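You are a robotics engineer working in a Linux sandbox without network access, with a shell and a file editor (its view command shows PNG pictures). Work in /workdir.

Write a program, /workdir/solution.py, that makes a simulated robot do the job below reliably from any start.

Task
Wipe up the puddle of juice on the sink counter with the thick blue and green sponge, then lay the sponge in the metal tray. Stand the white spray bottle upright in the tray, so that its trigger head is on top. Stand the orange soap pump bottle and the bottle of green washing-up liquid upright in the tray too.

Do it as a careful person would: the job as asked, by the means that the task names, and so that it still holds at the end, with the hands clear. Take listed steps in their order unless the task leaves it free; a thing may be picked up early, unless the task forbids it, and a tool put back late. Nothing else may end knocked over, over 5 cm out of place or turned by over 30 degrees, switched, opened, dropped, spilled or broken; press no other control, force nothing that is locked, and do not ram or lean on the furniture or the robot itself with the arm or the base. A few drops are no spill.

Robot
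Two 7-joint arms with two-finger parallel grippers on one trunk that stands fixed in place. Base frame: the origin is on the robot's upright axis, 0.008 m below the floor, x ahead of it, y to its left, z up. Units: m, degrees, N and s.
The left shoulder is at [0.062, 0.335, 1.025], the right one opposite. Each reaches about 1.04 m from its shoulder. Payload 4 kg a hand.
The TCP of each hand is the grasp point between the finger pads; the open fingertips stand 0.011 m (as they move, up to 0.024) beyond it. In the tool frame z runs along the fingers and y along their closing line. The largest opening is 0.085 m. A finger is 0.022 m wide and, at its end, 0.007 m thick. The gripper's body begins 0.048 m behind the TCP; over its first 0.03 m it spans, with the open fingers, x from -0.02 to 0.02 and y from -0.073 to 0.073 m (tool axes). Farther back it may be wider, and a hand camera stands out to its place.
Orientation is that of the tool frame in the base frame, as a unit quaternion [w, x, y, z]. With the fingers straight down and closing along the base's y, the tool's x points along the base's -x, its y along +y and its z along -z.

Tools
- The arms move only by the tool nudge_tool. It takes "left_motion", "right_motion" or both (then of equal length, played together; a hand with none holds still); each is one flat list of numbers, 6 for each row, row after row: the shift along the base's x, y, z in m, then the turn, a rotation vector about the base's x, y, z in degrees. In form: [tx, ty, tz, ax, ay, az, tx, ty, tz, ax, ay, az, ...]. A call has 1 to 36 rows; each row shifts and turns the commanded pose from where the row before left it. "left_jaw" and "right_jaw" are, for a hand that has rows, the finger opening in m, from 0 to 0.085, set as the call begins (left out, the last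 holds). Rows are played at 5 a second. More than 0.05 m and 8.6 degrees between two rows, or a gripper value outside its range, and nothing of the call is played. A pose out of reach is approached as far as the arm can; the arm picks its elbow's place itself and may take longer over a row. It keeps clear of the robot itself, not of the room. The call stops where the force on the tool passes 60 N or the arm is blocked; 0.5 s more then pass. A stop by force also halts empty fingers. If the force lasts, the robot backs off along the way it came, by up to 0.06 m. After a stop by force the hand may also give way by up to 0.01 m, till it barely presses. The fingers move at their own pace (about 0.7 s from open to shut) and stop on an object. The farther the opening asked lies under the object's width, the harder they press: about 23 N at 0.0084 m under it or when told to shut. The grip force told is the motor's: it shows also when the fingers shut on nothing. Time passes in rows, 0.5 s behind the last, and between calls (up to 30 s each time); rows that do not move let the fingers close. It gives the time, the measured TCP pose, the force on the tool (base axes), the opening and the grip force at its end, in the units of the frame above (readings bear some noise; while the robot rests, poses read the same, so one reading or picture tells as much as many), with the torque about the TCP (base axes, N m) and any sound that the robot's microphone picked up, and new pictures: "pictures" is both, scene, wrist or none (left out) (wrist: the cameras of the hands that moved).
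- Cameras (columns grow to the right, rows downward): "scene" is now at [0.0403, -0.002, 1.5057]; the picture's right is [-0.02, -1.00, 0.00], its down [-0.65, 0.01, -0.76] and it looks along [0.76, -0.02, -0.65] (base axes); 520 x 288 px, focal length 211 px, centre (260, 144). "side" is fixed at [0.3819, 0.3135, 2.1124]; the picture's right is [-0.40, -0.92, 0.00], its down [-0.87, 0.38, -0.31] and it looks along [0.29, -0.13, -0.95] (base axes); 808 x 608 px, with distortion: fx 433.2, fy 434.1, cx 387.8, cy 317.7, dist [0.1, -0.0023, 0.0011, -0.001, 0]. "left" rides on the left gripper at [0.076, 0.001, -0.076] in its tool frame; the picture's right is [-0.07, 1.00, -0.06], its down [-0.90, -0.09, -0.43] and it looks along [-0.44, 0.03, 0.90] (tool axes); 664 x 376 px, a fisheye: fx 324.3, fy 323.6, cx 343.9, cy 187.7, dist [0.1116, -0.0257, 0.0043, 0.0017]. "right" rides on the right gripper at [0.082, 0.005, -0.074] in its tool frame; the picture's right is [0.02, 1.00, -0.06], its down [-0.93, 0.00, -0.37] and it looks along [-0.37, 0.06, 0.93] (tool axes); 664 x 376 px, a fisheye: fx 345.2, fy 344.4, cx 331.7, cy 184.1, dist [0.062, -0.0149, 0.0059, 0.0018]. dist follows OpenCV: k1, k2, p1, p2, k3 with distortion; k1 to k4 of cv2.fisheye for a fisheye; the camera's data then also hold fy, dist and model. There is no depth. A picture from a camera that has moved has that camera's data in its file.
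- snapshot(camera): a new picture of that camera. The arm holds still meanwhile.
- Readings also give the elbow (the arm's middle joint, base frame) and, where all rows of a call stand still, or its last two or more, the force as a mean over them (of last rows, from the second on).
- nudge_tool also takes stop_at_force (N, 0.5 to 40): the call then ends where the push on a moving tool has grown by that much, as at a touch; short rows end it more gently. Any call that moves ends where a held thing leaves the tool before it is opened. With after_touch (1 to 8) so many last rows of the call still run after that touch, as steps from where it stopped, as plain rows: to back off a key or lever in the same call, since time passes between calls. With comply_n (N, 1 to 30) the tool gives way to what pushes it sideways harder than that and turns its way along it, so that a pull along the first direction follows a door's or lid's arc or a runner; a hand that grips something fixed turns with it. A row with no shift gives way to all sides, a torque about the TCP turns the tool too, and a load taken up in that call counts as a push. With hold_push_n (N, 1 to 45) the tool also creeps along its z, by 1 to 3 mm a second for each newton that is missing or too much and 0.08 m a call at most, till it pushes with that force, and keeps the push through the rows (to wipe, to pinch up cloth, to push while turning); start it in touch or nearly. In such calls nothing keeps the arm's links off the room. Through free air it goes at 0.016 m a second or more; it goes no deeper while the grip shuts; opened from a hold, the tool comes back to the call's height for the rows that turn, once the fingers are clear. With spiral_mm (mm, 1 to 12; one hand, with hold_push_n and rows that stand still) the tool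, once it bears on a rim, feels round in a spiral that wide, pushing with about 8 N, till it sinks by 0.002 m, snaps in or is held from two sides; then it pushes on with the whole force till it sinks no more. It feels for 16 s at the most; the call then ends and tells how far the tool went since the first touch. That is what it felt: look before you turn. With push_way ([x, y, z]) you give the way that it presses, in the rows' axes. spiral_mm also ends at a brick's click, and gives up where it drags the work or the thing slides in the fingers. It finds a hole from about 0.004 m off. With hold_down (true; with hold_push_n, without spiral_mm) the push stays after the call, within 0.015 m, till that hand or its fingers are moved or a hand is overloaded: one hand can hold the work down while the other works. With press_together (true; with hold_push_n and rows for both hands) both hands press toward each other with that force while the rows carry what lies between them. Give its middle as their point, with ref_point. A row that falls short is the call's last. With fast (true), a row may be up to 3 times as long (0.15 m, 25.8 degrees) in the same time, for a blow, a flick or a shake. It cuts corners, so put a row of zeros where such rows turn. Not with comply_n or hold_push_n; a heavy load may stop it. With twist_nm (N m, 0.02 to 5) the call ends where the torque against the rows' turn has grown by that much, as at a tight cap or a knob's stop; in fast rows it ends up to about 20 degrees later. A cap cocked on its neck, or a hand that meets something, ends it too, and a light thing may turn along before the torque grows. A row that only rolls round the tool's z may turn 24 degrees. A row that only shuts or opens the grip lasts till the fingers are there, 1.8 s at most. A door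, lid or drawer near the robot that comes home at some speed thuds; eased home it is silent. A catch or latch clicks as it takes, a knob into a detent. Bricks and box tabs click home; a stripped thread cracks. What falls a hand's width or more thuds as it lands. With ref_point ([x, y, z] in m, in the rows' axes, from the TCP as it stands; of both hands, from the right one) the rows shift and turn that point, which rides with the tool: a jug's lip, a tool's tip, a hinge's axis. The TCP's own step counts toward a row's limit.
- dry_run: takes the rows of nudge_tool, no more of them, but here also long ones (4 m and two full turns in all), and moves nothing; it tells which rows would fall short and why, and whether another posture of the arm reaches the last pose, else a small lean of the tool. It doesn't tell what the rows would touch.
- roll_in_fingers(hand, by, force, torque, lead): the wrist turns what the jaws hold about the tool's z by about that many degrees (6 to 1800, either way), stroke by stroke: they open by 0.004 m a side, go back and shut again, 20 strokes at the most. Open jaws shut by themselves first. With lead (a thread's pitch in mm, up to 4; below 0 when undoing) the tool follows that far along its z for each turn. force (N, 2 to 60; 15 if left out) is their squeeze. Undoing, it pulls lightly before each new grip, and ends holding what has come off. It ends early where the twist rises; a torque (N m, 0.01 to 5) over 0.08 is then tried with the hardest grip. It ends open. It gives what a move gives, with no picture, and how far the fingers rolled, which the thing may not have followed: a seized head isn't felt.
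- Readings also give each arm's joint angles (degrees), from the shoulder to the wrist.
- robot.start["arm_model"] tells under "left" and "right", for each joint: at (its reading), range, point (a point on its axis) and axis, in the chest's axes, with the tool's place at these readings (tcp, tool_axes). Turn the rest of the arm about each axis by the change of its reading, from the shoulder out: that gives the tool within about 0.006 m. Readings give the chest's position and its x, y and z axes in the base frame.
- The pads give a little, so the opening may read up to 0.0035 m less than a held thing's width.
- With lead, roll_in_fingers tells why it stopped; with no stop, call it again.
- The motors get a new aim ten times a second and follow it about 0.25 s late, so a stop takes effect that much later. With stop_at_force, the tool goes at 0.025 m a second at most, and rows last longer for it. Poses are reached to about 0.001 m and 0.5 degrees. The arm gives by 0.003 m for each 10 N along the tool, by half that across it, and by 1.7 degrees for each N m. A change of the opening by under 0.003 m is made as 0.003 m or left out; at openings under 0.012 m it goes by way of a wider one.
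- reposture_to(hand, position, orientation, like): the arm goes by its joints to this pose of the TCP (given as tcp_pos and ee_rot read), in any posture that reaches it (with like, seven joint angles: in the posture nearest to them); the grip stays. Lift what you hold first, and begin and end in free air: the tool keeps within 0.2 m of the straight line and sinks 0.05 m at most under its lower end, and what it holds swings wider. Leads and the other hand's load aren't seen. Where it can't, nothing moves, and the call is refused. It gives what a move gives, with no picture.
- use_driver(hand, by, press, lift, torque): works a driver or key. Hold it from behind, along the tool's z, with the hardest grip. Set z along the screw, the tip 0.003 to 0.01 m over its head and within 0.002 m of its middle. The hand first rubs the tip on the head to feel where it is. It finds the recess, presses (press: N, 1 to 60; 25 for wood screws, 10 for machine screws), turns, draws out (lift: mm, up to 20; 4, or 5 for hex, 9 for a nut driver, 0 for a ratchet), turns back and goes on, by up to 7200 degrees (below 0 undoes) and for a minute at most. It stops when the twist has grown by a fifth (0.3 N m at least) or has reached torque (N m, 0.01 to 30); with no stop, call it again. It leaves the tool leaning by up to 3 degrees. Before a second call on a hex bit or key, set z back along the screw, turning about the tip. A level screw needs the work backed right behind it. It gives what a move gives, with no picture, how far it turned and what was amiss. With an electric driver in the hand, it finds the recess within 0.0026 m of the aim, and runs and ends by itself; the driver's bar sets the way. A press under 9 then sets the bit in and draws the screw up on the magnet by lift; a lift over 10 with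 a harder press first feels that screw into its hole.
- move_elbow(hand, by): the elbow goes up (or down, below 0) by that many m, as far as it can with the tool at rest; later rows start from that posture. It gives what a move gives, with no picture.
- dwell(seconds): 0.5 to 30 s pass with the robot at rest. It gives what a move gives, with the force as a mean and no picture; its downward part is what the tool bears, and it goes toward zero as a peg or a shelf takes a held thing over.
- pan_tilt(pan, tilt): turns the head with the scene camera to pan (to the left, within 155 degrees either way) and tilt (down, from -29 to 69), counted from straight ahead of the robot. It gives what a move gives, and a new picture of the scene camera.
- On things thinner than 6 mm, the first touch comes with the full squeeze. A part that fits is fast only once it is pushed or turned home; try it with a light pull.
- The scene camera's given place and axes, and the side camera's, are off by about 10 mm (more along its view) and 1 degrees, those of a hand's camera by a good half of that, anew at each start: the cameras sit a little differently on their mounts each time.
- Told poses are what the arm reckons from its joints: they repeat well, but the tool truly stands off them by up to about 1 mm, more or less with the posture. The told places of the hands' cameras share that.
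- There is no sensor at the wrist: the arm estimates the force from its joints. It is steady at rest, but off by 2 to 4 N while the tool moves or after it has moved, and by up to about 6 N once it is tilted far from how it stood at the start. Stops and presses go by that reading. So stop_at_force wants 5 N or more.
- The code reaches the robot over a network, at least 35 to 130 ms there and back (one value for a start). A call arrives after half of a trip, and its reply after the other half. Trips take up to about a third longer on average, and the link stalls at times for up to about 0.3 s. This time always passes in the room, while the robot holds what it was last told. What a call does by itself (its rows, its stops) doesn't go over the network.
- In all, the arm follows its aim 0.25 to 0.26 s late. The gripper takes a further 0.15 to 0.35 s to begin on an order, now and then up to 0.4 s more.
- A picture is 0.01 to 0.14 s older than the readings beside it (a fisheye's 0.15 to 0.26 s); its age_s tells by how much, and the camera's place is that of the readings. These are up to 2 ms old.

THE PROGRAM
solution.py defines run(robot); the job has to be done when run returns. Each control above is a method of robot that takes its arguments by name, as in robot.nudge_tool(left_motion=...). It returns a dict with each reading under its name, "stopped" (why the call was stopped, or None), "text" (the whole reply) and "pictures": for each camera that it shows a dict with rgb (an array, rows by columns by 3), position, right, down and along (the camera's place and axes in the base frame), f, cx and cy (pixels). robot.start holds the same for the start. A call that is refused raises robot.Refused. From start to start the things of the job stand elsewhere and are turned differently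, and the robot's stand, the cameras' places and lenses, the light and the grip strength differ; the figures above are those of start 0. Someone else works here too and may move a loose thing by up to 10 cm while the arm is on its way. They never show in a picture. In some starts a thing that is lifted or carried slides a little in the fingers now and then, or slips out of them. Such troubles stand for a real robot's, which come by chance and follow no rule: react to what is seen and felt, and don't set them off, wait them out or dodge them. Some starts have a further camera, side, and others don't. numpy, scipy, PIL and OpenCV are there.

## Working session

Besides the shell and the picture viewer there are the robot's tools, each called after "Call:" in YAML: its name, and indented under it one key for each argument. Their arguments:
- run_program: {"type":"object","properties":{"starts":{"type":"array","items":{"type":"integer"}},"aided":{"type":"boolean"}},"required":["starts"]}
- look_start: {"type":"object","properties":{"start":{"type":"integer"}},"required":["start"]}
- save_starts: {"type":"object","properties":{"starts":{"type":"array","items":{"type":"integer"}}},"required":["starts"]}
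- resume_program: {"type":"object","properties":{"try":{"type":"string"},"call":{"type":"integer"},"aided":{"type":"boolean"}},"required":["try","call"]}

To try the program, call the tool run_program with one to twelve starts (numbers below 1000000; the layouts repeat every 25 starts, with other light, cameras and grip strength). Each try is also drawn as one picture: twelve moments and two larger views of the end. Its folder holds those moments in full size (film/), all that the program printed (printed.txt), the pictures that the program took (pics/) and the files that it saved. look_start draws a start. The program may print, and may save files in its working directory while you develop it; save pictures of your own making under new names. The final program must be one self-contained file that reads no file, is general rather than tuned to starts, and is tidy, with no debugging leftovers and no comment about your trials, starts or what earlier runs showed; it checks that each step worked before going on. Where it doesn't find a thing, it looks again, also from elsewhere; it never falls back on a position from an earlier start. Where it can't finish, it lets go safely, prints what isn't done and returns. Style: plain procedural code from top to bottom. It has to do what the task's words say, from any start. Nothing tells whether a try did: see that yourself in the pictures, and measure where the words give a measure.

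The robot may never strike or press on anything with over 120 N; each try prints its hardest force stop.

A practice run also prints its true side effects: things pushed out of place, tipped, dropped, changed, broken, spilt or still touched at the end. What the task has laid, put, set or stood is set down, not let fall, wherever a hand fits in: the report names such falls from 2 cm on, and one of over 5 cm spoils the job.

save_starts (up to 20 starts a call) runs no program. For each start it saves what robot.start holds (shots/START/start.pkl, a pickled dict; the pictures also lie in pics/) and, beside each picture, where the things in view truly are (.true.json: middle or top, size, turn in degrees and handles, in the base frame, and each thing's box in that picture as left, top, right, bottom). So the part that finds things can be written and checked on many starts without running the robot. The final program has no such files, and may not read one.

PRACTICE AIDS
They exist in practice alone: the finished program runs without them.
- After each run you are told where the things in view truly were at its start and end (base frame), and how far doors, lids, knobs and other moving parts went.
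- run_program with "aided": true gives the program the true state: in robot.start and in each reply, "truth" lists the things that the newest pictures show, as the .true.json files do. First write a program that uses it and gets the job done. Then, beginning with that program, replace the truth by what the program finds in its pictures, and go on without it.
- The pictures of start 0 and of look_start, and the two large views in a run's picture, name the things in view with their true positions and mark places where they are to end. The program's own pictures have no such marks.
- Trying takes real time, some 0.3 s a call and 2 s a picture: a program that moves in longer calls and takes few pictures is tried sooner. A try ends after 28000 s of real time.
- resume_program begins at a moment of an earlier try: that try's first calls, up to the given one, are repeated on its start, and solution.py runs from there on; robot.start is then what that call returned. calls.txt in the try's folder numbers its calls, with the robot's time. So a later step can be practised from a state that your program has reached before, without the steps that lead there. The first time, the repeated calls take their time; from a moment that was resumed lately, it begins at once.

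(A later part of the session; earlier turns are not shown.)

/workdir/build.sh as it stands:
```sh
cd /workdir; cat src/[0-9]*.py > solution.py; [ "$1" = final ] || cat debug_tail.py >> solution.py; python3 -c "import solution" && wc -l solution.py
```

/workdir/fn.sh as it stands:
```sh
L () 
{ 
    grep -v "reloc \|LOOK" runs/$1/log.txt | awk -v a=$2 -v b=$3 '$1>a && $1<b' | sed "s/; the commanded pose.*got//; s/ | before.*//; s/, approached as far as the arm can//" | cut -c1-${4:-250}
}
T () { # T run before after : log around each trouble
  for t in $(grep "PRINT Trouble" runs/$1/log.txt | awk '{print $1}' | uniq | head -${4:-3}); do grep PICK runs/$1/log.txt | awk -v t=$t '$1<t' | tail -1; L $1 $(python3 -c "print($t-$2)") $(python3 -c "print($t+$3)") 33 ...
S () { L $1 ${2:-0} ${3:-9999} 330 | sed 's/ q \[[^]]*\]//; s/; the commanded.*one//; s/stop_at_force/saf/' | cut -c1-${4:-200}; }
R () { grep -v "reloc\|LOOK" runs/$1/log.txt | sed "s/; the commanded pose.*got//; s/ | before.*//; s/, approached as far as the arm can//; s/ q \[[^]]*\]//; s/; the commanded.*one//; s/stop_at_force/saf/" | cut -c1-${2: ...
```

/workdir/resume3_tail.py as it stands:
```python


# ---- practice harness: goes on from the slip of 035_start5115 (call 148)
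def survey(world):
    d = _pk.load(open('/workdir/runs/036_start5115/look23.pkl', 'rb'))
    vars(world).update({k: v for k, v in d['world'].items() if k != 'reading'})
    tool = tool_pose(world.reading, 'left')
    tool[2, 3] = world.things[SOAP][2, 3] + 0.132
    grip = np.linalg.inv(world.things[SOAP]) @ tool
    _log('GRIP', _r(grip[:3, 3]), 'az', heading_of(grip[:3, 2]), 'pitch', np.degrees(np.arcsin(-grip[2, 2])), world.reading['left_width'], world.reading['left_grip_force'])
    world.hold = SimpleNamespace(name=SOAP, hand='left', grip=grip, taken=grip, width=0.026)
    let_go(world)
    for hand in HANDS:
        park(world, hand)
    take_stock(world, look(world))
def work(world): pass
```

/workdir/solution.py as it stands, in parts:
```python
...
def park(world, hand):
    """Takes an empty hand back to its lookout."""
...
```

```bash
cd /workdir && cp solution_final_v6.py solution.py; grep LAB runs/070_start2/log.txt | cut -c11-150 | sort -s -k1,1
```

```text
 v0 first w 0.0231 z 0.154 pitch 16 err [1.0, -1.0] -> sank 4 off -3 tilt 0 yaw -115  ok
 v0 first w 0.0237 z 0.156 pitch 19 err [-1.0, -3.0] -> sank 5 off 1 tilt 0 yaw -119  ok
 v0 first w 0.0260 z 0.155 pitch 33 err [-3.0, -2.0] -> sank 5 off 3 tilt 0 yaw -123  ok
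 v0 first w 0.0237 z 0.155 pitch 13 err [-1.0, 2.0] -> sank 5 off -17 tilt 0 yaw -131  ok
 v0 first w 0.0229 z 0.154 pitch 21 err [2.0, 1.0] -> sank 0 off -42 tilt 8 yaw -140  WEDGED
 v0 first w 0.0231 z 0.154 pitch 11 err [-1.0, -1.0] -> sank 5 off 1 tilt 0 yaw -128  ok
 v0 first w 0.0244 z 0.153 pitch 18 err [-2.0, -3.0] -> sank 5 off 2 tilt 0 yaw -125  ok
 v0 first w 0.0231 z 0.154 pitch 14 err [2.0, 1.0] -> sank 5 off -7 tilt 0 yaw -122  ok
 v0 first w 0.0252 z 0.155 pitch 31 err [3.0, -2.0] -> sank 5 off -2 tilt 0 yaw -121  ok
 v0 first w 0.0252 z 0.147 pitch 35 err [-3.0, -2.0] -> sank 5 off 2 tilt 0 yaw -121  ok
 v0 first w 0.0229 z 0.152 pitch 10 err [-2.0, -1.0] -> sank 5 off 1 tilt 0 yaw -122  ok
 v0 first w 0.0255 z 0.154 pitch 31 err [3.0, -1.0] -> sank 5 off -2 tilt 0 yaw -125  ok
 v0 first w 0.0255 z 0.146 pitch 35 err [-2.0, 0.0] -> sank 5 off -1 tilt 0 yaw -126  ok
 v0 first w 0.0237 z 0.157 pitch 20 err [-1.0, -2.0] -> sank 5 off -3 tilt 0 yaw -121  ok
 v0 first w 0.0229 z 0.153 pitch 9 err [-1.0, -2.0] -> sank 6 off 2 tilt 0 yaw -122  ok
 v0 first w 0.0231 z 0.155 pitch 14 err [-2.0, 1.0] -> sank 6 off -2 tilt 0 yaw -122  ok
 v0 first w 0.0231 z 0.155 pitch 12 err [-3.0, -3.0] -> sank 6 off -1 tilt 0 yaw -126  ok
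 v0 first w 0.0231 z 0.154 pitch 11 err [3.0, 1.0] -> sank 2 off -12 tilt 0 yaw -131  ok
 v0 first w 0.0231 z 0.157 pitch 25 err [-1.0, 2.0] -> sank 5 off -14 tilt 0 yaw -126  ok
 v0 first w 0.0231 z 0.155 pitch 9 err [1.0, -1.0] -> sank 6 off -12 tilt 0 yaw -121  ok
 v0 first w 0.0237 z 0.156 pitch 23 err [1.0, 2.0] -> sank 6 off -11 tilt 0 yaw -133  ok
 v0 first w 0.0229 z 0.155 pitch 20 err [-1.0, 2.0] -> sank 5 off -3 tilt 0 yaw -130  ok
 v0 first w 0.0229 z 0.155 pitch 16 err [-0.0, 3.0] -> sank 5 off -4 tilt 0 yaw -122  ok
 v0 first w 0.0231 z 0.156 pitch 19 err [2.0, 1.0] -> sank 5 off -7 tilt 0 yaw -121  ok
 v0 first w 0.0252 z 0.157 pitch 32 err [2.0, 2.0] -> sank 5 off -13 tilt 0 yaw -143  ok
 v0 first w 0.0252 z 0.158 pitch 33 err [2.0, 1.0] -> sank 6 off -10 tilt 0 yaw -137  ok
 vA first w 0.0237 z 0.155 pitch 10 err [1.0, -1.0] -> sank 30 off -7 tilt 0 yaw -121 calls 3 ok
 vA first w 0.0231 z 0.155 pitch 13 err [-1.0, -3.0] -> sank 23 off 4 tilt 0 yaw -126 calls 5 ok
 vA first w 0.0231 z 0.153 pitch 8 err [-0.0, -3.0] -> sank 20 off 3 tilt 0 yaw -121 calls 7 ok
 vA first w 0.0237 z 0.155 pitch 15 err [2.0, 3.0] -> sank 4 off -24 tilt 0 yaw -135 calls 7 ok
 vA first w 0.0237 z 0.157 pitch 20 err [-2.0, -1.0] -> sank 31 off 0 tilt 0 yaw -124 calls 3 ok
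 vA first w 0.0231 z 0.154 pitch 18 err [-1.0, -0.0] -> sank 22 off -6 tilt 0 yaw -122 calls 5 ok
 vA first w 0.0260 z 0.157 pitch 37 err [-0.0, 3.0] -> sank 32 off -5 tilt 0 yaw -123 calls 3 ok
 vA first w 0.0239 z 0.156 pitch 14 err [-3.0, 3.0] -> sank 25 off -11 tilt 0 yaw -133 calls 5 ok
 vA first w 0.0237 z 0.155 pitch 23 err [0.0, 3.0] -> sank 30 off -2 tilt 0 yaw -122 calls 3 ok
 vA first w 0.0231 z 0.155 pitch 11 err [-1.0, -2.0] -> sank 30 off -2 tilt 0 yaw -123 calls 3 ok
 vA first w 0.0237 z 0.160 pitch 25 err [-1.0, 0.0] -> sank 34 off -4 tilt 0 yaw -132 calls 3 ok
 vA first w 0.0229 z 0.153 pitch 11 err [-2.0, -3.0] -> sank 20 off 7 tilt 0 yaw -121 calls 7 ok
 vA first w 0.0239 z 0.158 pitch 15 err [1.0, 2.0] -> sank 26 off -15 tilt 0 yaw -127 calls 5 ok
 vA first w 0.0247 z 0.160 pitch 33 err [-2.0, -1.0] -> sank 34 off 1 tilt 0 yaw -126 calls 3 ok
 vA first w 0.0252 z 0.156 pitch 35 err [0.0, 2.0] -> sank 31 off -3 tilt 0 yaw -128 calls 3 ok
 vA first w 0.0237 z 0.162 pitch 36 err [-2.0, 1.0] -> sank 37 off 2 tilt 0 yaw -125 calls 3 ok
 vA first w 0.0231 z 0.153 pitch 12 err [-0.0, 2.0] -> sank 28 off -3 tilt 0 yaw -136 calls 3 ok
 vA first w 0.0260 z 0.157 pitch 36 err [-0.0, 3.0] -> sank 32 off -4 tilt 0 yaw -124 calls 3 ok
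 vA first w 0.0231 z 0.155 pitch 13 err [1.0, 2.0] -> sank 23 off -7 tilt 0 yaw -121 calls 5 ok
 vA2 first w 0.0255 z 0.155 pitch 35 err [1.0, 3.0] -> sank 28 off -6 tilt 0 yaw -122 calls 3 ok
 vA2 first w 0.0255 z 0.153 pitch 31 err [2.0, -1.0] -> sank 28 off -4 tilt 0 yaw -122 calls 3 ok
 vA2 again w 0.0244 z 0.158 pitch 15 err [-0.0, -3.0] -> sank 26 off -13 tilt 0 yaw -133 calls 7 ok
 vA2 first w 0.0255 z 0.152 pitch 33 err [1.0, 2.0] -> sank 27 off -1 tilt 0 yaw -123 calls 3 ok
 vA2 first w 0.0255 z 0.142 pitch 20 err [-2.0, -3.0] -> sank 10 off 3 tilt 0 yaw -122 calls 3 ok
 vA2 first w 0.0231 z 0.157 pitch 24 err [-3.0, 3.0] -> sank 32 off 2 tilt 0 yaw -124 calls 3 ok
 vA2 first w 0.0229 z 0.153 pitch 10 err [1.0, -2.0] -> sank 22 off 1 tilt 0 yaw -120 calls 5 ok
 vA2 first w 0.0231 z 0.155 pitch 14 err [-2.0, 0.0] -> sank 30 off -3 tilt 0 yaw -122 calls 3 ok
 vA2 first w 0.0237 z 0.158 pitch 21 err [0.0, -1.0] -> sank 33 off -3 tilt 0 yaw -121 calls 3 ok
 vA2 first w 0.0247 z 0.159 pitch 32 err [1.0, 1.0] -> sank 34 off -3 tilt 0 yaw -130 calls 3 ok
 vA2 first w 0.0237 z 0.154 pitch 16 err [2.0, 3.0] -> sank 23 off -7 tilt 0 yaw -122 calls 5 ok
 vA2 first w 0.0239 z 0.157 pitch 13 err [-0.0, -1.0] -> sank 25 off -12 tilt 0 yaw -136 calls 5 ok
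 vA2 first w 0.0244 z 0.157 pitch 9 err [-1.0, -1.0] -> sank 25 off -14 tilt 0 yaw -122 calls 5 ok
 vA2 first w 0.0231 z 0.156 pitch 19 err [2.0, 1.0] -> sank 24 off -4 tilt 0 yaw -142 calls 5 ok
 vA2 first w 0.0247 z 0.160 pitch 33 err [3.0, -2.0] -> sank 34 off -7 tilt 0 yaw -132 calls 3 ok
 vA2 first w 0.0244 z 0.157 pitch 34 err [0.0, 3.0] -> sank 31 off -5 tilt 0 yaw -132 calls 3 ok
 vA2 first w 0.0252 z 0.154 pitch 30 err [-0.0, -1.0] -> sank 29 off 2 tilt 0 yaw -125 calls 3 ok
 vA2 first w 0.0231 z 0.156 pitch 14 err [3.0, -2.0] -> sank 24 off -8 tilt 0 yaw -125 calls 5 ok
 vA2 first w 0.0237 z 0.154 pitch 19 err [2.0, -0.0] -> sank 29 off -1 tilt 0 yaw -121 calls 3 ok
 vA2 first w 0.0237 z 0.155 pitch 20 err [1.0, -2.0] -> sank 29 off 1 tilt 0 yaw -121 calls 3 ok
 vA2 first w 0.0255 z 0.156 pitch 34 err [-3.0, 1.0] -> sank 31 off 2 tilt 0 yaw -122 calls 3 ok
 vA2 first w 0.0073 z 0.150 pitch -1 err [0.0, -3.0] -> sank 24 off 3 tilt 0 yaw -125 calls 3 ok
 vA2 first w 0.0229 z 0.152 pitch 10 err [1.0, -1.0] -> sank 20 off 13 tilt 0 yaw -114 calls 7 ok
 vA2 first w 0.0239 z 0.158 pitch 17 err [2.0, 2.0] -> sank 26 off -20 tilt 0 yaw -124 calls 7 ok
 vA2 first w 0.0247 z 0.156 pitch 28 err [-0.0, -3.0] -> sank 30 off -0 tilt 0 yaw -125 calls 3 ok
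```

```bash
cd /workdir && sed -n '/^def above_collar/,/^def release/p' src/70_job.py && bash build.sh && cat resume3_tail.py >> solution.py
```

```text
def above_collar(world, hand):
    """How far a hand at the standing soap bottle is above that bottle's collar."""
    return (tool_pose(world.reading, hand) - world.things[SOAP])[2, 3] - COLLAR


def leave_pump(world, hand):
    """Takes the fingers out from under the pump's head, where a single pad would wedge. Both bear on the
    collar, so that they slide off it together; at the stem the wrist also dips to clear the spout. They
    open step by step, until they can sink beside the collar."""
    now = tool_pose(world.reading, hand)
    dip, first = (3, 0.034) if world.reading[hand + "_width"] < STEM_GRIP else (0, 0.028)
    move(world, hand, [pose(now[:3, 3] - 0.007 * UP, turn(dip * np.cross(now[:3, 2], UP)) @ now[:3, :3])], 0.004)
    for opening in (first, first + 0.007, first + 0.021):
        set_jaw(world, hand, opening)
        lower(world, hand, above_collar(world, hand))
        if above_collar(world, hand) < 0.004:
            break


def follows_hand(world, hand, name):
    """Whether a bottle has come along with the open fingers, and if so, notes where it is. It is then
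    out of its place, or the soap bottle's orange lies over a pad."""
    views, before = look(world), world.things[name]
    own = next(view for view in views if view.camera == hand)
    for pad in hand_boxes(world.reading[hand + "_width"])[:2]:
        points = transform(tool_pose(world.reading, hand), grid(*np.linspace(*pad, 7)[1:-1].T))
        if name == SOAP and sample(own.colours["orange"], project(own, points)).mean() > 0.2:
            world.things[name] = pose((*points.mean(0)[:2], before[2, 3]), before[:3, :3])
            return True
    place, quality = find(world, name, views, before[:3, 3])
    if quality < LIKE[name] / 2 or not 0.018 < length((place - before)[:3, 3]) < 0.07:
        return False
    world.things[name] = place
    return True


def leave_standing(world, hand, name):
    """Frees the fingers from a standing bottle, which may hang on one of them by a ledge. They sink
    as they open, and again as long as the bottle is seen to follow them."""
    if name == SOAP and (world.reading[hand + "_width"] < STEM_GRIP or 0.006 < above_collar(world, hand) < 0.027):
        leave_pump(world, hand)
    level_fingers(world, hand)
    set_jaw(world, hand, min(world.reading[hand + "_width"] + 0.014, OPEN))
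    lower(world, hand, 0.005)
    open_wide(world, hand, name)
    for _ in range(3):
        now = tool_pose(world.reading, hand)
        move(world, hand, [backed(now, 0.025)], 0.01)
        if not follows_hand(world, hand, name):
            break
        lower(world, hand, 0.009 + (tool_pose(world.reading, hand) - now)[2, 3])
        aside = np.clip((world.things[name] - now)[:3, 3] @ now[:3, 1], -0.03, 0.03)
        free = shifted(tool_pose(world.reading, hand), 0.002 * UP)
        move(world, hand, [free, free @ pose((0, aside, 0))], 0.005)


def release(world, hand):
1708 solution.py
```

Call:
resume_program:
  try: "035_start5115"
  call: 148
  aided: true

```text
start 5115: the program ran to its end; ended at 230 s after 32 calls; force stops 0; side effects: none; picture: runs/071_start5115/film.png
truly, at the start (base frame, m): sponge middle [0.733, 0.344, 0.932]; baking tray middle [0.724, -0.095, 0.928], turned 99.0 degrees; spray bottle middle [0.62, -0.502, 1.051], turned 162.0 degrees; hand soap bottle middle [0.936, 0.129, 0.985], turned -3.0 degrees; washing-up liquid bottle middle [0.833, 0.24, 1.017], turned -1.0 degrees
truly, at the end (base frame, m): sponge middle [0.645, -0.016, 0.936]; baking tray middle [0.724, -0.095, 0.928], turned 99.0 degrees; spray bottle middle [0.798, -0.206, 1.055], turned 170.0 degrees; hand soap bottle middle [0.906, 0.113, 0.985], turned -5.0 degrees; washing-up liquid bottle middle [0.833, 0.24, 1.017], turned -1.0 degrees
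truly, parts that move: spray bottle trigger turns from 0 (shut) to 20 (open) degrees: -0 at the start, -0 to -0 on the way, -0 at the end; hand soap pump slides from 0 (shut) to 12 (open) mm: -0 at the start, -0 to 0.6 on the way, -0 at the end; hanging paper towel turns from 0 (shut) to 50 (open) degrees: -0 at the start, -0 to -0 on the way, -0 at the end
Not done: the soap bottle isn't in the tray as asked; the washing-up liquid isn't in the tray as asked.
```

```bash
cd /workdir && cp solution_final_v6.py solution.py; . fn.sh; d=$(ls runs | tail -1); echo $d; R $d 170 | head -40
```

```text
071_start5115
   0.0 GRIP [-0.006, -0.004, 0.132] az 21.768149844639176 pitch 11.911198075146196 0.0072 31.7
   0.0   INHAND soap b at [0.921, 0.12, 1.013] yaw 0 tilt 12 ERR [3, 2, 0] dyaw 5 truetilt 14 slid 18
 202.4 #4 nudge l 3  [0.9324, 0.1258, 1.1118] F [1.7, -0.8, -5.3] w 0.0072 31.2    T:soap [0.918, 0.118, 1.033] y-5.0 t14
 202.4   INHAND soap b at [0.921, 0.12, 1.032] yaw 0 tilt 12 ERR [3, 2, -1] dyaw 5 truetilt 14 slid 0
 204.4 #8 nudge l 6  [0.9041, 0.1123, 1.11] F [1.2, -0.4, -4.6] w 0.0072 31.9    T:soap [0.904, 0.112, 1.029] y-5.0 t3
 204.4   INHAND soap b at [0.908, 0.114, 1.029] yaw 1 tilt 0 ERR [3, 2, 0] dyaw 6 truetilt 3 slid 0
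 205.7 #12 nudge l 2  [0.9046, 0.1136, 1.11] F [1.3, -0.8, -5.1] w 0.0072 31.7   
 209.2 #13 nudge l 18 {'saf': 6} [0.9031, 0.1134, 1.0662] F [1.8, -0.3, -2.0] w 0.0072 31.3 row 15 (left hand): FORCE   T:soap [0.904, 0.113, 0.986] y-5.0 t2
 209.2   INHAND soap b at [0.907, 0.115, 0.985] yaw 1 tilt 0 ERR [3, 2, -1] dyaw 6 truetilt 2 slid 0
 210.6 #17 nudge l 3  [0.9032, 0.1119, 1.0647] F [-1.0, -0.8, 2.9] w 0.0072 31.0    T:soap [0.906, 0.113, 0.985] y-5.0 t0
 212.8 #18 nudge l 1 {'left_jaw': 0.034} [0.9031, 0.1116, 1.0652] F [1.5, 0.8, -2.8] w 0.0339 0.1   
 212.8   above collar 14
 214.3 #19 nudge l 5 {'saf': 8} [0.9042, 0.1137, 1.044] F [1.5, 0.8, -2.1] w 0.0339 0.0   
 214.3   above collar -7
 216.2 #20 nudge l 1 {'left_jaw': 0.0479} [0.9043, 0.1137, 1.0436] F [1.5, 0.5, -2.2] w 0.048 0.0   
 217.4 #21 nudge l 3 {'saf': 8} [0.9045, 0.1136, 1.0381] F [2.0, 0.5, -2.8] w 0.048 0.0   
 218.7 #22 nudge l 1 {'left_jaw': 0.085} [0.9045, 0.1136, 1.0381] F [2.1, 0.5, -2.7] w 0.0848 0.1   
 220.1 #23 nudge l 4  [0.8809, 0.1042, 1.0372] F [0.4, -0.1, -3.2] w 0.0848 0.2   
 220.1   find  soap b at [0.911, 0.115, 0.983] yaw 1 tilt 0 ERR [5, 2, -2] dyaw 6 truetilt 0 q 0.67
 220.1   follows False
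 221.9 #27 nudge l 4  [0.8248, 0.0813, 1.0345] F [1.9, -0.7, -1.6] w 0.0848 0.0   
 226.3 #28 nudge l 15  [0.4535, 0.0267, 1.4276] F [0.0, 0.3, -1.7] w 0.0848 0.2   
 229.7 #29 repos l 0  [0.4029, 0.437, 1.4452] F [2.5, 0.0, -2.4] w 0.0848 0.1   
 229.7 PRINT Not done: the soap bottle isn't in the tray as asked; the washing-up liquid isn't in the tray as asked.
 229.7 END real 66 s cpu 2 s
```

```bash
cd /workdir && ls runs/047_start70 runs/048_start70 | head -30; cat probe70.py; sed -n '226,245p' runs/046_start70/calls.txt | cut -c1-220
```

```text
runs/047_start70:
calls.txt
film
film.png
printed.txt
solution.py

runs/048_start70:
calls.txt
film
film.png
printed.txt
solution.py
def run(robot):
    r = robot.start
    print({k: v for k, v in r.items() if k not in ('pictures', 'arm_model', 'truth', 'text') and not k.startswith('right')})
226 267.6 s nudge_tool
227 268.8 s nudge_tool
228 270.1 s nudge_tool
229 270.2 s snapshot
230 270.2 s snapshot
231 270.3 s snapshot
232 272.2 s nudge_tool
233 274.5 s nudge_tool
234 274.5 s snapshot
235 274.6 s snapshot
236 274.6 s snapshot
```

```bash
cd /workdir && cat runs/047_start70/printed.txt runs/048_start70/printed.txt | cut -c1-900; cat runs/046_start70/printed.txt; ls -d runs/*start20 runs/*start45 runs/*start95 2>/dev/null; sed -n '/^def plan_route/,/^$/p' src/50_room.py; sed -n '/^def best_path/,/^$/p' src/50_room.py
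```

```text
{'stopped': None, 'clock': 274.5, 'left_tcp_pos': [0.7102, 0.051, 1.2777], 'left_ee_rot': [0.384, 0.563, 0.644, -0.349], 'left_force': [5.6, -2.5, -1.4], 'left_moment': [-0.07, 0.1, -0.8], 'left_width': 0.0851, 'left_grip_force': 0.1, 'left_joint angles': [0.4, 56.5, -3.7, 2.5, -59.3, 98.3, -121.9], 'left_elbow': [0.4101, 0.3331, 1.2579], 'left hand out of reach, approached as far as the arm can': 'row 4 (row 4: joint 4 at its end (1 is at the shoulder); short by 0.041 m and 0.0 degrees)', "left joints allow a turn about the tool's z of": [290.0, -50.0], 'chest position': [0.0002, 0.0, 1.0247], 'chest axes': [[1.0, 0.0, 0.0], [0.0, 1.0, 0.0], [0.0, 0.0, 1.0]], 'head pan, tilt': [-6.9, 40.0]}
{'stopped': None, 'clock': 272.2, 'left_tcp_pos': [0.7116, 0.0511, 1.1589], 'left_ee_rot': [0.381, 0.563, 0.643, -0.352], 'left_force': [4.9, -3.0, -2.8], 'left_moment': [-0.28, 0.1, -0.88], 'left_width': 0.0851, 'left_grip_force': 0.1, 'left_joint angles': [-1.4, 47.3, -5.1, 44.6, -58.8, 81.8, -93.7], 'left_elbow': [0.3691, 0.3431, 1.3099], "left joints allow a turn about the tool's z of": [280.0, -80.0], 'chest position': [0.0002, 0.0, 1.0247], 'chest axes': [[1.0, 0.0, 0.0], [0.0, 1.0, 0.0], [0.0, 0.0, 1.0]], 'head pan, tilt': [-6.9, 40.0]}
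Trouble: stopped in row 5 (left hand): the held thing left the tool; the commanded pose is now the measured one
Done.
runs/034_start20
runs/035_start45
def plan_route(world, hand, place, opening, joints=None):
    """A way for the empty hand from high up to a pose among the things, or, given its joint
    angles there, the way back up."""
    arm, points = world.arms[hand], obstacles(world)
    top = forward(arm, ready_joints(arm, place))[0]
    vias = [place, backed(place, 0.08)]
    for height in (0.1, 0.25):
        reach = wrist_and_elbow(arm, place)[0] + height * UP - arm.shoulder
        vias.append(shifted(place, height * UP - max(1 - (arm.upper + arm.fore - 0.03) / length(reach), 0) * reach))
    if joints is None:
        joints, paths = ready_joints(arm, place), [[top, via, place] for via in vias]
    else:
        paths = [[place, via, pose(top[:3, 3], end[:3, :3])] for end in blend(top, place, (0, 0.5, 1)) for via in vias]
    return best_path(world, hand, joints, paths, lambda path: hand_cramp(world, hand, path, opening, points), points)
def best_path(world, hand, joints, paths, cost_along, points):
    """The cheapest of these paths that the arm can follow, with its cost and last joint angles."""
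    options = []
    for path in map(steps, paths):
        costs = cost_along(path)
        options.append((costs.max() + costs.mean() + length(np.diff(path[:, :3, 3], axis=0)).sum(), path))
    best = SimpleNamespace(cost=np.inf, path=None, joints=joints)
    for cost, path in sorted(options, key=lambda option: option[0]):
        tracked = cost < best.cost and track(world.arms[hand], joints, path)
        if tracked:
            cost += arm_cramp(world, tracked[1], points).max() + ramp(abs(tracked[0][::2]).max(), 120, 175)
            if cost < best.cost:
                best = SimpleNamespace(cost=cost, path=path, joints=tracked[0])
    return best
```

```bash
cd /workdir && grep -h "survey h" runs/034_start20/log.txt runs/035_start45/log.txt; cat > park_tail.py <<'E'


# ---- practice harness: the fallback of park
def survey(world):
    global plan_route
    world.height = 0.92
    plan_route = lambda *a: SimpleNamespace(path=None)
    park(world, 'left')
def work(world): pass
E
bash build.sh && cat park_tail.py >> solution.py
```

```text
1708 solution.pygrep: runs/034_start20/log.txt: No such file or directory
grep: runs/035_start45/log.txt: No such file or directory
```

Call:
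resume_program:
  try: "046_start70"
  call: 232

```text
start 70: the program ran to its end; ended at 287 s after 3 calls; force stops 0; side effects: none; picture: runs/072_start70/film.png
truly, at the start (base frame, m): sponge middle [0.547, 0.485, 0.943]; baking tray middle [0.683, -0.097, 0.939], turned 123.0 degrees; spray bottle middle [0.487, -0.573, 1.062], turned -58.0 degrees; hand soap bottle middle [0.983, -0.106, 0.996], turned 145.0 degrees; washing-up liquid bottle middle [0.794, 0.379, 1.028], turned -89.0 degrees
truly, at the end (base frame, m): sponge middle [0.579, -0.04, 0.947]; baking tray middle [0.683, -0.097, 0.939], turned 123.0 degrees; spray bottle middle [0.685, -0.221, 1.066], turned -14.0 degrees; hand soap bottle middle [0.805, -0.147, 1.0], turned 117.0 degrees; washing-up liquid bottle middle [0.716, -0.052, 1.032], turned -1.0 degrees
truly, parts that move: spray bottle trigger turns from 0 (shut) to 20 (open) degrees: -0 at the start, -0 to -0 on the way, -0 at the end; hand soap pump slides from 0 (shut) to 12 (open) mm: -0 at the start, -0 to -0 on the way, -0 at the end; hanging paper towel turns from 0 (shut) to 50 (open) degrees: -0 at the start, -0 to -0 on the way, -0 at the end
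Not done: the puddle isn't wiped up; the sponge isn't in the tray as asked; the spray bottle isn't in the tray as asked; the soap bottle isn't in the tray as asked; the washing-up liquid isn't in the tray as asked.
```

```bash
cd /workdir && cp solution_final_v6.py solution.py; d=$(ls runs | tail -1); cut -c1-260 runs/$d/log.txt
```

```text
 274.5 #1 nudge l 6  [0.7106, 0.0511, 1.2778] F [4.4, -3.1, -1.5] w 0.0851 0.1 q [0, 56, -2, 2, -60, 98, -121]  [('left hand out of reach, approached as far as the arm can', 'row 4 (row 4: joint 4 at its end (1 is at the shoulder); short by 0.041 m and 0.0 deg
 277.0 #2 nudge l 7  [0.5919, 0.1023, 1.5045] F [6.2, -2.4, -1.3] w 0.0851 0.1 q [-7, 38, -7, 2, -67, 98, -121]   
 286.6 #3 repos l 0  [0.402, 0.4415, 1.445] F [3.1, -3.2, 0.5] w 0.0851 0.0 q [-11, -6, 40, 59, -48, 100, 53]   
 286.6 PRINT Not done: the puddle isn't wiped up; the sponge isn't in the tray as asked; the spray bottle isn't in the tray as asked; the soap bottle isn't in the tray as asked; the washing-up liquid isn't in the tray as asked.
 286.6 END real 18 s cpu 1 s
```

```bash
cd /workdir && bash build.sh final && python3 lint.py; awk 'length>120' solution.py | wc -l; grep -n -i "truth\|pickle\|open(\|debug\|start [0-9]\|trial\|earlier" solution.py; rm -rf src_v7; cp -r src src_v7; cp solution.py solution_final_v7.py; cat src/30_camera.py src/35_counter.py
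```

```text
1635 solution.py
unused top ['run']
work shadows set() unused set() undefined {'trouble'}
long []
[]
0

# ---------------------------------------------------------------- cameras

def project(view, points):
    """Pixel positions of base-frame points."""
    x, y, z = np.moveaxis((points - view.pose[:3, 3]) @ view.pose[:3, :3], -1, 0)
    radius = np.hypot(x, y) + 1e-9
    scale = np.interp(np.arctan2(radius, z), view.angles, view.radii) / radius
    return np.stack([x * scale, y * scale], -1) * view.focal + view.centre


def sample(image, pixels):
    """Image values at pixel positions, zero outside the picture."""
    flat = np.float32(pixels).reshape(-1, 2)
    table = np.pad(flat, ((0, -len(flat) % 512), (0, 0))).reshape(-1, 512, 2)
    values = cv2.remap(image, table, None, cv2.INTER_LINEAR).reshape((-1,) + image.shape[2:])
    return values[:len(flat)].reshape(pixels.shape[:-1] + image.shape[2:])


def fill_hull(image, pixels, value):
    cv2.fillConvexPoly(image, cv2.convexHull(np.int32(np.round(pixels * 16))), value, cv2.LINE_8, 4)


def make_view(world, camera, picture, reading):
    """A picture together with its lens, its place and the robot's state."""
    angles = np.linspace(0, 1.5, 300)
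    if picture.get("model") == "fisheye":
        radii = angles * np.polyval([*picture["dist"][::-1], 1], angles ** 2)
    else:
        radii = np.tan(angles)
    told = pose(picture["position"], np.c_[picture["right"], picture["down"], picture["along"]])
    return SimpleNamespace(camera=camera, rgb=np.asarray(picture["rgb"], np.uint8), reading=reading,
                           told=told, pose=told @ world.mounts[camera], angles=angles, radii=radii,
                           focal=np.array([picture["f"], picture.get("fy", picture["f"])]),
                           centre=np.array([picture["cx"], picture["cy"]]) - 0.5)


def robot_mask(world, view):
    """True where the robot's own arms hide the room."""
    mask = np.zeros(view.rgb.shape[:2], np.uint8)
    ball = grid(*[(-1, 0, 1)] * 3)
    ball = 0.058 * ball / np.maximum(length(ball), 1)[:, None]
    for hand in HANDS:
        boxes = hand_boxes(view.reading[hand + "_width"])[:8 if hand == view.camera else None]
        solids = [transform(tool_pose(view.reading, hand), grid(*box.T)) for box in boxes]
        joints = forward(world.arms[hand], joint_angles(view.reading, hand))[1]
        for first, second in zip(joints[[0, 1, 3]], joints[[1, 3, 5]]):
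            stops = np.linspace(first, second, 6)
            solids += [np.r_[ball + a, ball + b] for a, b in zip(stops, stops[1:])]
        for solid in solids:
            solid = solid[(solid - view.pose[:3, 3]) @ view.pose[:3, 2] > 0.01]
            if len(solid):
                fill_hull(mask, project(view, solid), 1)
    return cv2.dilate(mask, np.ones((7, 7), np.uint8)) > 0


def locate_camera_by_fingers(views):
    """The shift of a hand camera, in its own axes, that lays the pads' edges onto the pictures."""
    first = views[0]
    (_, inner, back), (top, outer, tip) = hand_boxes(first.reading[first.camera + "_width"])[0]
    edges = [[(top, outer, back), (top, outer, tip)], [(top, outer, tip), (top, inner, tip)],
             [(top, inner, back), (top, inner, tip)], [(top, inner, tip), (-top, inner, tip)],
             [(-top, inner, tip), (-top, inner, back)]]
    points = np.array([np.linspace(a, b, 14)[1:-1] * (1, side, 1) for a, b in edges for side in (1, -1)])
    points = transform(tool_pose(first.reading, first.camera), points)
    images = [np.log(cv2.GaussianBlur(np.float32(view.rgb), (0, 0), 1) + 20) for view in views]

    def contrast(shifts):
        pixels = project(first, points - (np.atleast_2d(shifts) @ first.pose[:3, :3].T)[:, None, None])
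        across = np.gradient(pixels, axis=-2)[..., ::-1] * (1, -1)
        across *= 1.5 / length(across)[..., None]
        pixels, across = pixels.reshape(len(pixels), -1, 2), across.reshape(len(pixels), -1, 2)
        jumps = [length(sample(image, pixels + across) - sample(image, pixels - across)) for image in images]
        inside = pixels[..., 1] < first.rgb.shape[0] - 3
        return (np.sqrt(np.mean(jumps, 0)) * inside).sum(1) / (inside.sum(1) + 10)

    shifts = grid(*[np.arange(-0.012, 0.0121, 0.001)] * 2, np.arange(-0.018, 0.0181, 0.002))
    start = shifts[np.argmax(contrast(shifts))]
    return climb(lambda shift: contrast(shift)[0], start, [0.0005, 0.0005, 0.001], 3)[0]


def ramp(values, zero, one):
    return np.clip((values - zero) / (one - zero), 0, 1)


def chroma(view):
    """The logarithms of red over green and of blue over green."""
    logs = np.log(cv2.GaussianBlur(np.float32(view.rgb), (0, 0), 0.7) + 8)
    return logs[..., ::2] - logs[..., 1:2]


def colour_cast(views):
    """The chroma that grey things have in these pictures."""
    values = np.concatenate([chroma(view)[(view.rgb.min(2) > 70) & (view.rgb.max(2) < 250)] for view in views])
    cast = np.zeros(2, np.float32)
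    for reach in (0.16, 0.12, 0.08, 0.08):
        near = length(values - cast) < reach
        if near.any():
            cast = np.median(values[near], 0)
    return cast


def classify(world, view):
    """Gives the view its map, from 0 to 1, of each colour."""
    red, blue = np.moveaxis(chroma(view) - world.casts[view.camera], -1, 0)
    view.hidden = robot_mask(world, view) | (view.rgb.max(2) < 8)
    bright = cv2.GaussianBlur(np.float32(view.rgb.max(2)), (0, 0), 0.7)
    slope = blue / np.maximum(-red, 0.01)
    grey = ramp(np.hypot(red, blue), 0.2, 0.08)
    white = grey * ramp(bright, 60, 190)
    teal = ramp(-red, 0.15, 0.45) * ramp(abs(slope), 0.45, 0.25)
    view.colours = {
        "grey": grey, "white": white, "teal": teal,
        "label": np.maximum(white, ramp(-red, 0.03, 0.12) * ramp(slope, 0.45, 0.25)),
        "warm": ramp(red, 0.03, 0.13) * ramp(red - blue, 0.15, 0.35),
        "orange": ramp(red, 0.28, 0.55) * ramp(bright, 60, 130),
        "green": ramp(-red - 0.38 * blue, 0.1, 0.3) * ramp(-blue, 0.02, 0.16) * ramp(-slope, 0.2, 0.4),
        "blue": ramp(blue - red, 0.1, 0.28) * ramp(slope, 0.3, 0.5) * ramp(-red, 0, 0.06),
        "yellow": ramp(-blue, 0.12, 0.3) * ramp(red, 0, 0.06) * ramp(red, 0.38, 0.3)}
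    view.colours["foam"] = 0.6 * view.colours["blue"]
    view.colours["glossy green"] = 0.35 + 0.5 * view.colours["green"]
    view.colours["cap"] = 0.2 + grey * (0.5 + 0.3 * ramp(bright / (cv2.blur(bright, (45, 45)) + 1), 1.05, 1.4))
    view.colours["plastic"] = 0.5 + 0.2 * ramp(bright, 90, 40)
    view.colours["clear"] = np.full_like(grey, 0.5)
    return view


def align_on_tiles(world, views):
    """Finds the counter's height, and the cameras' small turns, at which all pictures show
    the same pattern of tiles."""
    area = grid(np.arange(-0.1, 1.3, 0.006), np.arange(-1.1, 1.1, 0.006))
    layers = []
    for view in views:
        yellow, blue = view.colours["yellow"], view.colours["blue"]
        layers.append(np.dstack([yellow - blue, yellow + blue]) * ~view.hidden[..., None])

    def disagreement(images, poses, points):
        seen = np.array([sample(image, project(SimpleNamespace(**dict(vars(view), pose=place)), points))
                         for view, image, place in zip(views, images, poses)])
        sign, weight = seen[..., 0] / (seen[..., 1] + 0.01), ramp(seen[..., 1], 0.5, 0.7)
        mean = (sign * weight).sum(0) / (weight.sum(0) + 1e-6)
        return (sign - mean) * weight, mean, weight

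    def mounts(values):
        result = {"scene": pose(0.008 * values[6:9], turn(0.7 * values[9:12]))}
        for hand, spin in zip(HANDS, (values[:3], values[3:6])):
            view = next(view for view in views if view.camera == hand)
            fingers = (np.linalg.inv(view.told) @ tool_pose(view.reading, hand))[:3, 3]
            result[hand] = pose(fingers, turn(0.4 * spin)) @ pose(-fingers) @ world.mounts[hand]
        return result

    def at_height(points, height):
        return np.c_[points, np.full(len(points), height)]

    def misses(values):
        seats = mounts(values)
        poses = [view.told @ seats[view.camera] for view in views]
        return disagreement(images, poses, at_height(borders, height + 0.03 * values[12]))[0].ravel()

    images = [cv2.GaussianBlur(layer, (0, 0), view.focal[0] / 90) for view, layer in zip(views, layers)]
    poses = [view.pose for view in views]
    height = min(np.arange(0.78, 1.06, 0.01),
                 key=lambda z: np.sum(disagreement(images, poses, at_height(area[::5], z))[0] ** 2))
    _, mean, weight = disagreement(images, poses, at_height(area, height))
    borders = area[(abs(mean) < 0.85) & (weight.sum(0) > 1.9)]
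    values = np.zeros(13)
    for spread in (0.6, 0.4, 0.3, 0.2, 0.2, 0.2, 0.2):
        errors = misses(values)
        slopes = np.array([(misses(values + step) - misses(values - step)) / 0.4 for step in 0.2 * np.eye(13)])
        weighted = slopes / (1 + (errors / spread) ** 2)
        values -= np.linalg.solve(weighted @ slopes.T + 0.5 * np.eye(13), weighted @ errors + 0.5 * values)
    world.mounts, world.height = mounts(values), height + 0.03 * values[12]


def calibrate(world, views):
    """Finds each camera's colour cast and its seat on its mount, and the counter's height."""
    for camera in world.mounts:
        own = [view for view in views if view.camera == camera]
        world.casts[camera] = colour_cast(own)
        if camera in HANDS:
            world.mounts[camera] = pose(locate_camera_by_fingers(own))
    for view in views:
        view.pose = view.told @ world.mounts[view.camera]
        classify(world, view)
    align_on_tiles(world, views)
    for view in views:
        view.pose = view.told @ world.mounts[view.camera]


# ---------------------------------------------------------------- the counter

def mosaic(views, colour, points):
    """The mean share of a colour at these points, and how many pictures show each point."""
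    total = count = 0
    for view in views:
        layers = np.float32(np.dstack([view.colours[colour], np.ones(view.hidden.shape)]) * ~view.hidden[..., None])
        values = sample(layers, project(view, points))
        total, count = total + values[..., 0], count + values[..., 1]
    return total / (count + 1e-6), count


def find_counter(world, views):
    """Finds the direction toward the wall from the borders between the tiles, and how far along it
    the tiles begin and end. The floor may be yellow and the wall blue, so each colour tells only one edge."""
    xs = np.arange(-0.1, 1.5, 0.004)
    points = grid(xs, np.arange(-1.1, 1.1, 0.004), [world.height]).reshape(len(xs), -1, 3)
    tiles, slopes = {}, {}
    for colour in ("blue", "yellow"):
        share, count = mosaic(views, colour, points)
        shown = ndimage.minimum_filter(count, 9) > 1.5
        tiles[colour] = points[(share > 0.6) & shown]
        slopes[colour] = np.dstack([shown * ndimage.gaussian_filter(share, 2, order) for order in ((1, 0), (0, 1))])
    borders = np.maximum(-np.sum(slopes["blue"] * slopes["yellow"], -1), 0)
    heading = heading_of(borders.ravel() @ direction(4 * heading_of(slopes["blue"] - slopes["yellow"]).ravel())) / 4
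    world.wallward = min((direction(angle) for angle in (heading - 90, heading, heading + 90) if abs(angle) < 90),
                         key=lambda way: np.std(tiles["blue"] @ way))

    def edge(colour, sign, percentile):
        rises = np.maximum(sign * slopes[colour] @ world.wallward[:2], 0)
        bins = np.percentile(tiles[colour] @ world.wallward, percentile) + np.arange(-0.15, 0.15, 0.002)
        profile = np.histogram(points @ world.wallward, bins, weights=rises)[0]
        return bins[np.argmax(ndimage.gaussian_filter1d(profile, 2))]

    world.front, world.back = edge("blue", 1, 2), edge("yellow", -1, 97)


def counter_spots(world, spacing, overhang=0.0):
    """A grid of points on the counter, in rows along the wall."""
    xs = np.arange(world.front - overhang, world.back, spacing)
    spots = grid(xs, np.arange(-1.1, 1.1, spacing), [world.height]) @ turn_about_z(heading_of(world.wallward)).T
    return spots.reshape(len(xs), -1, 3)
```

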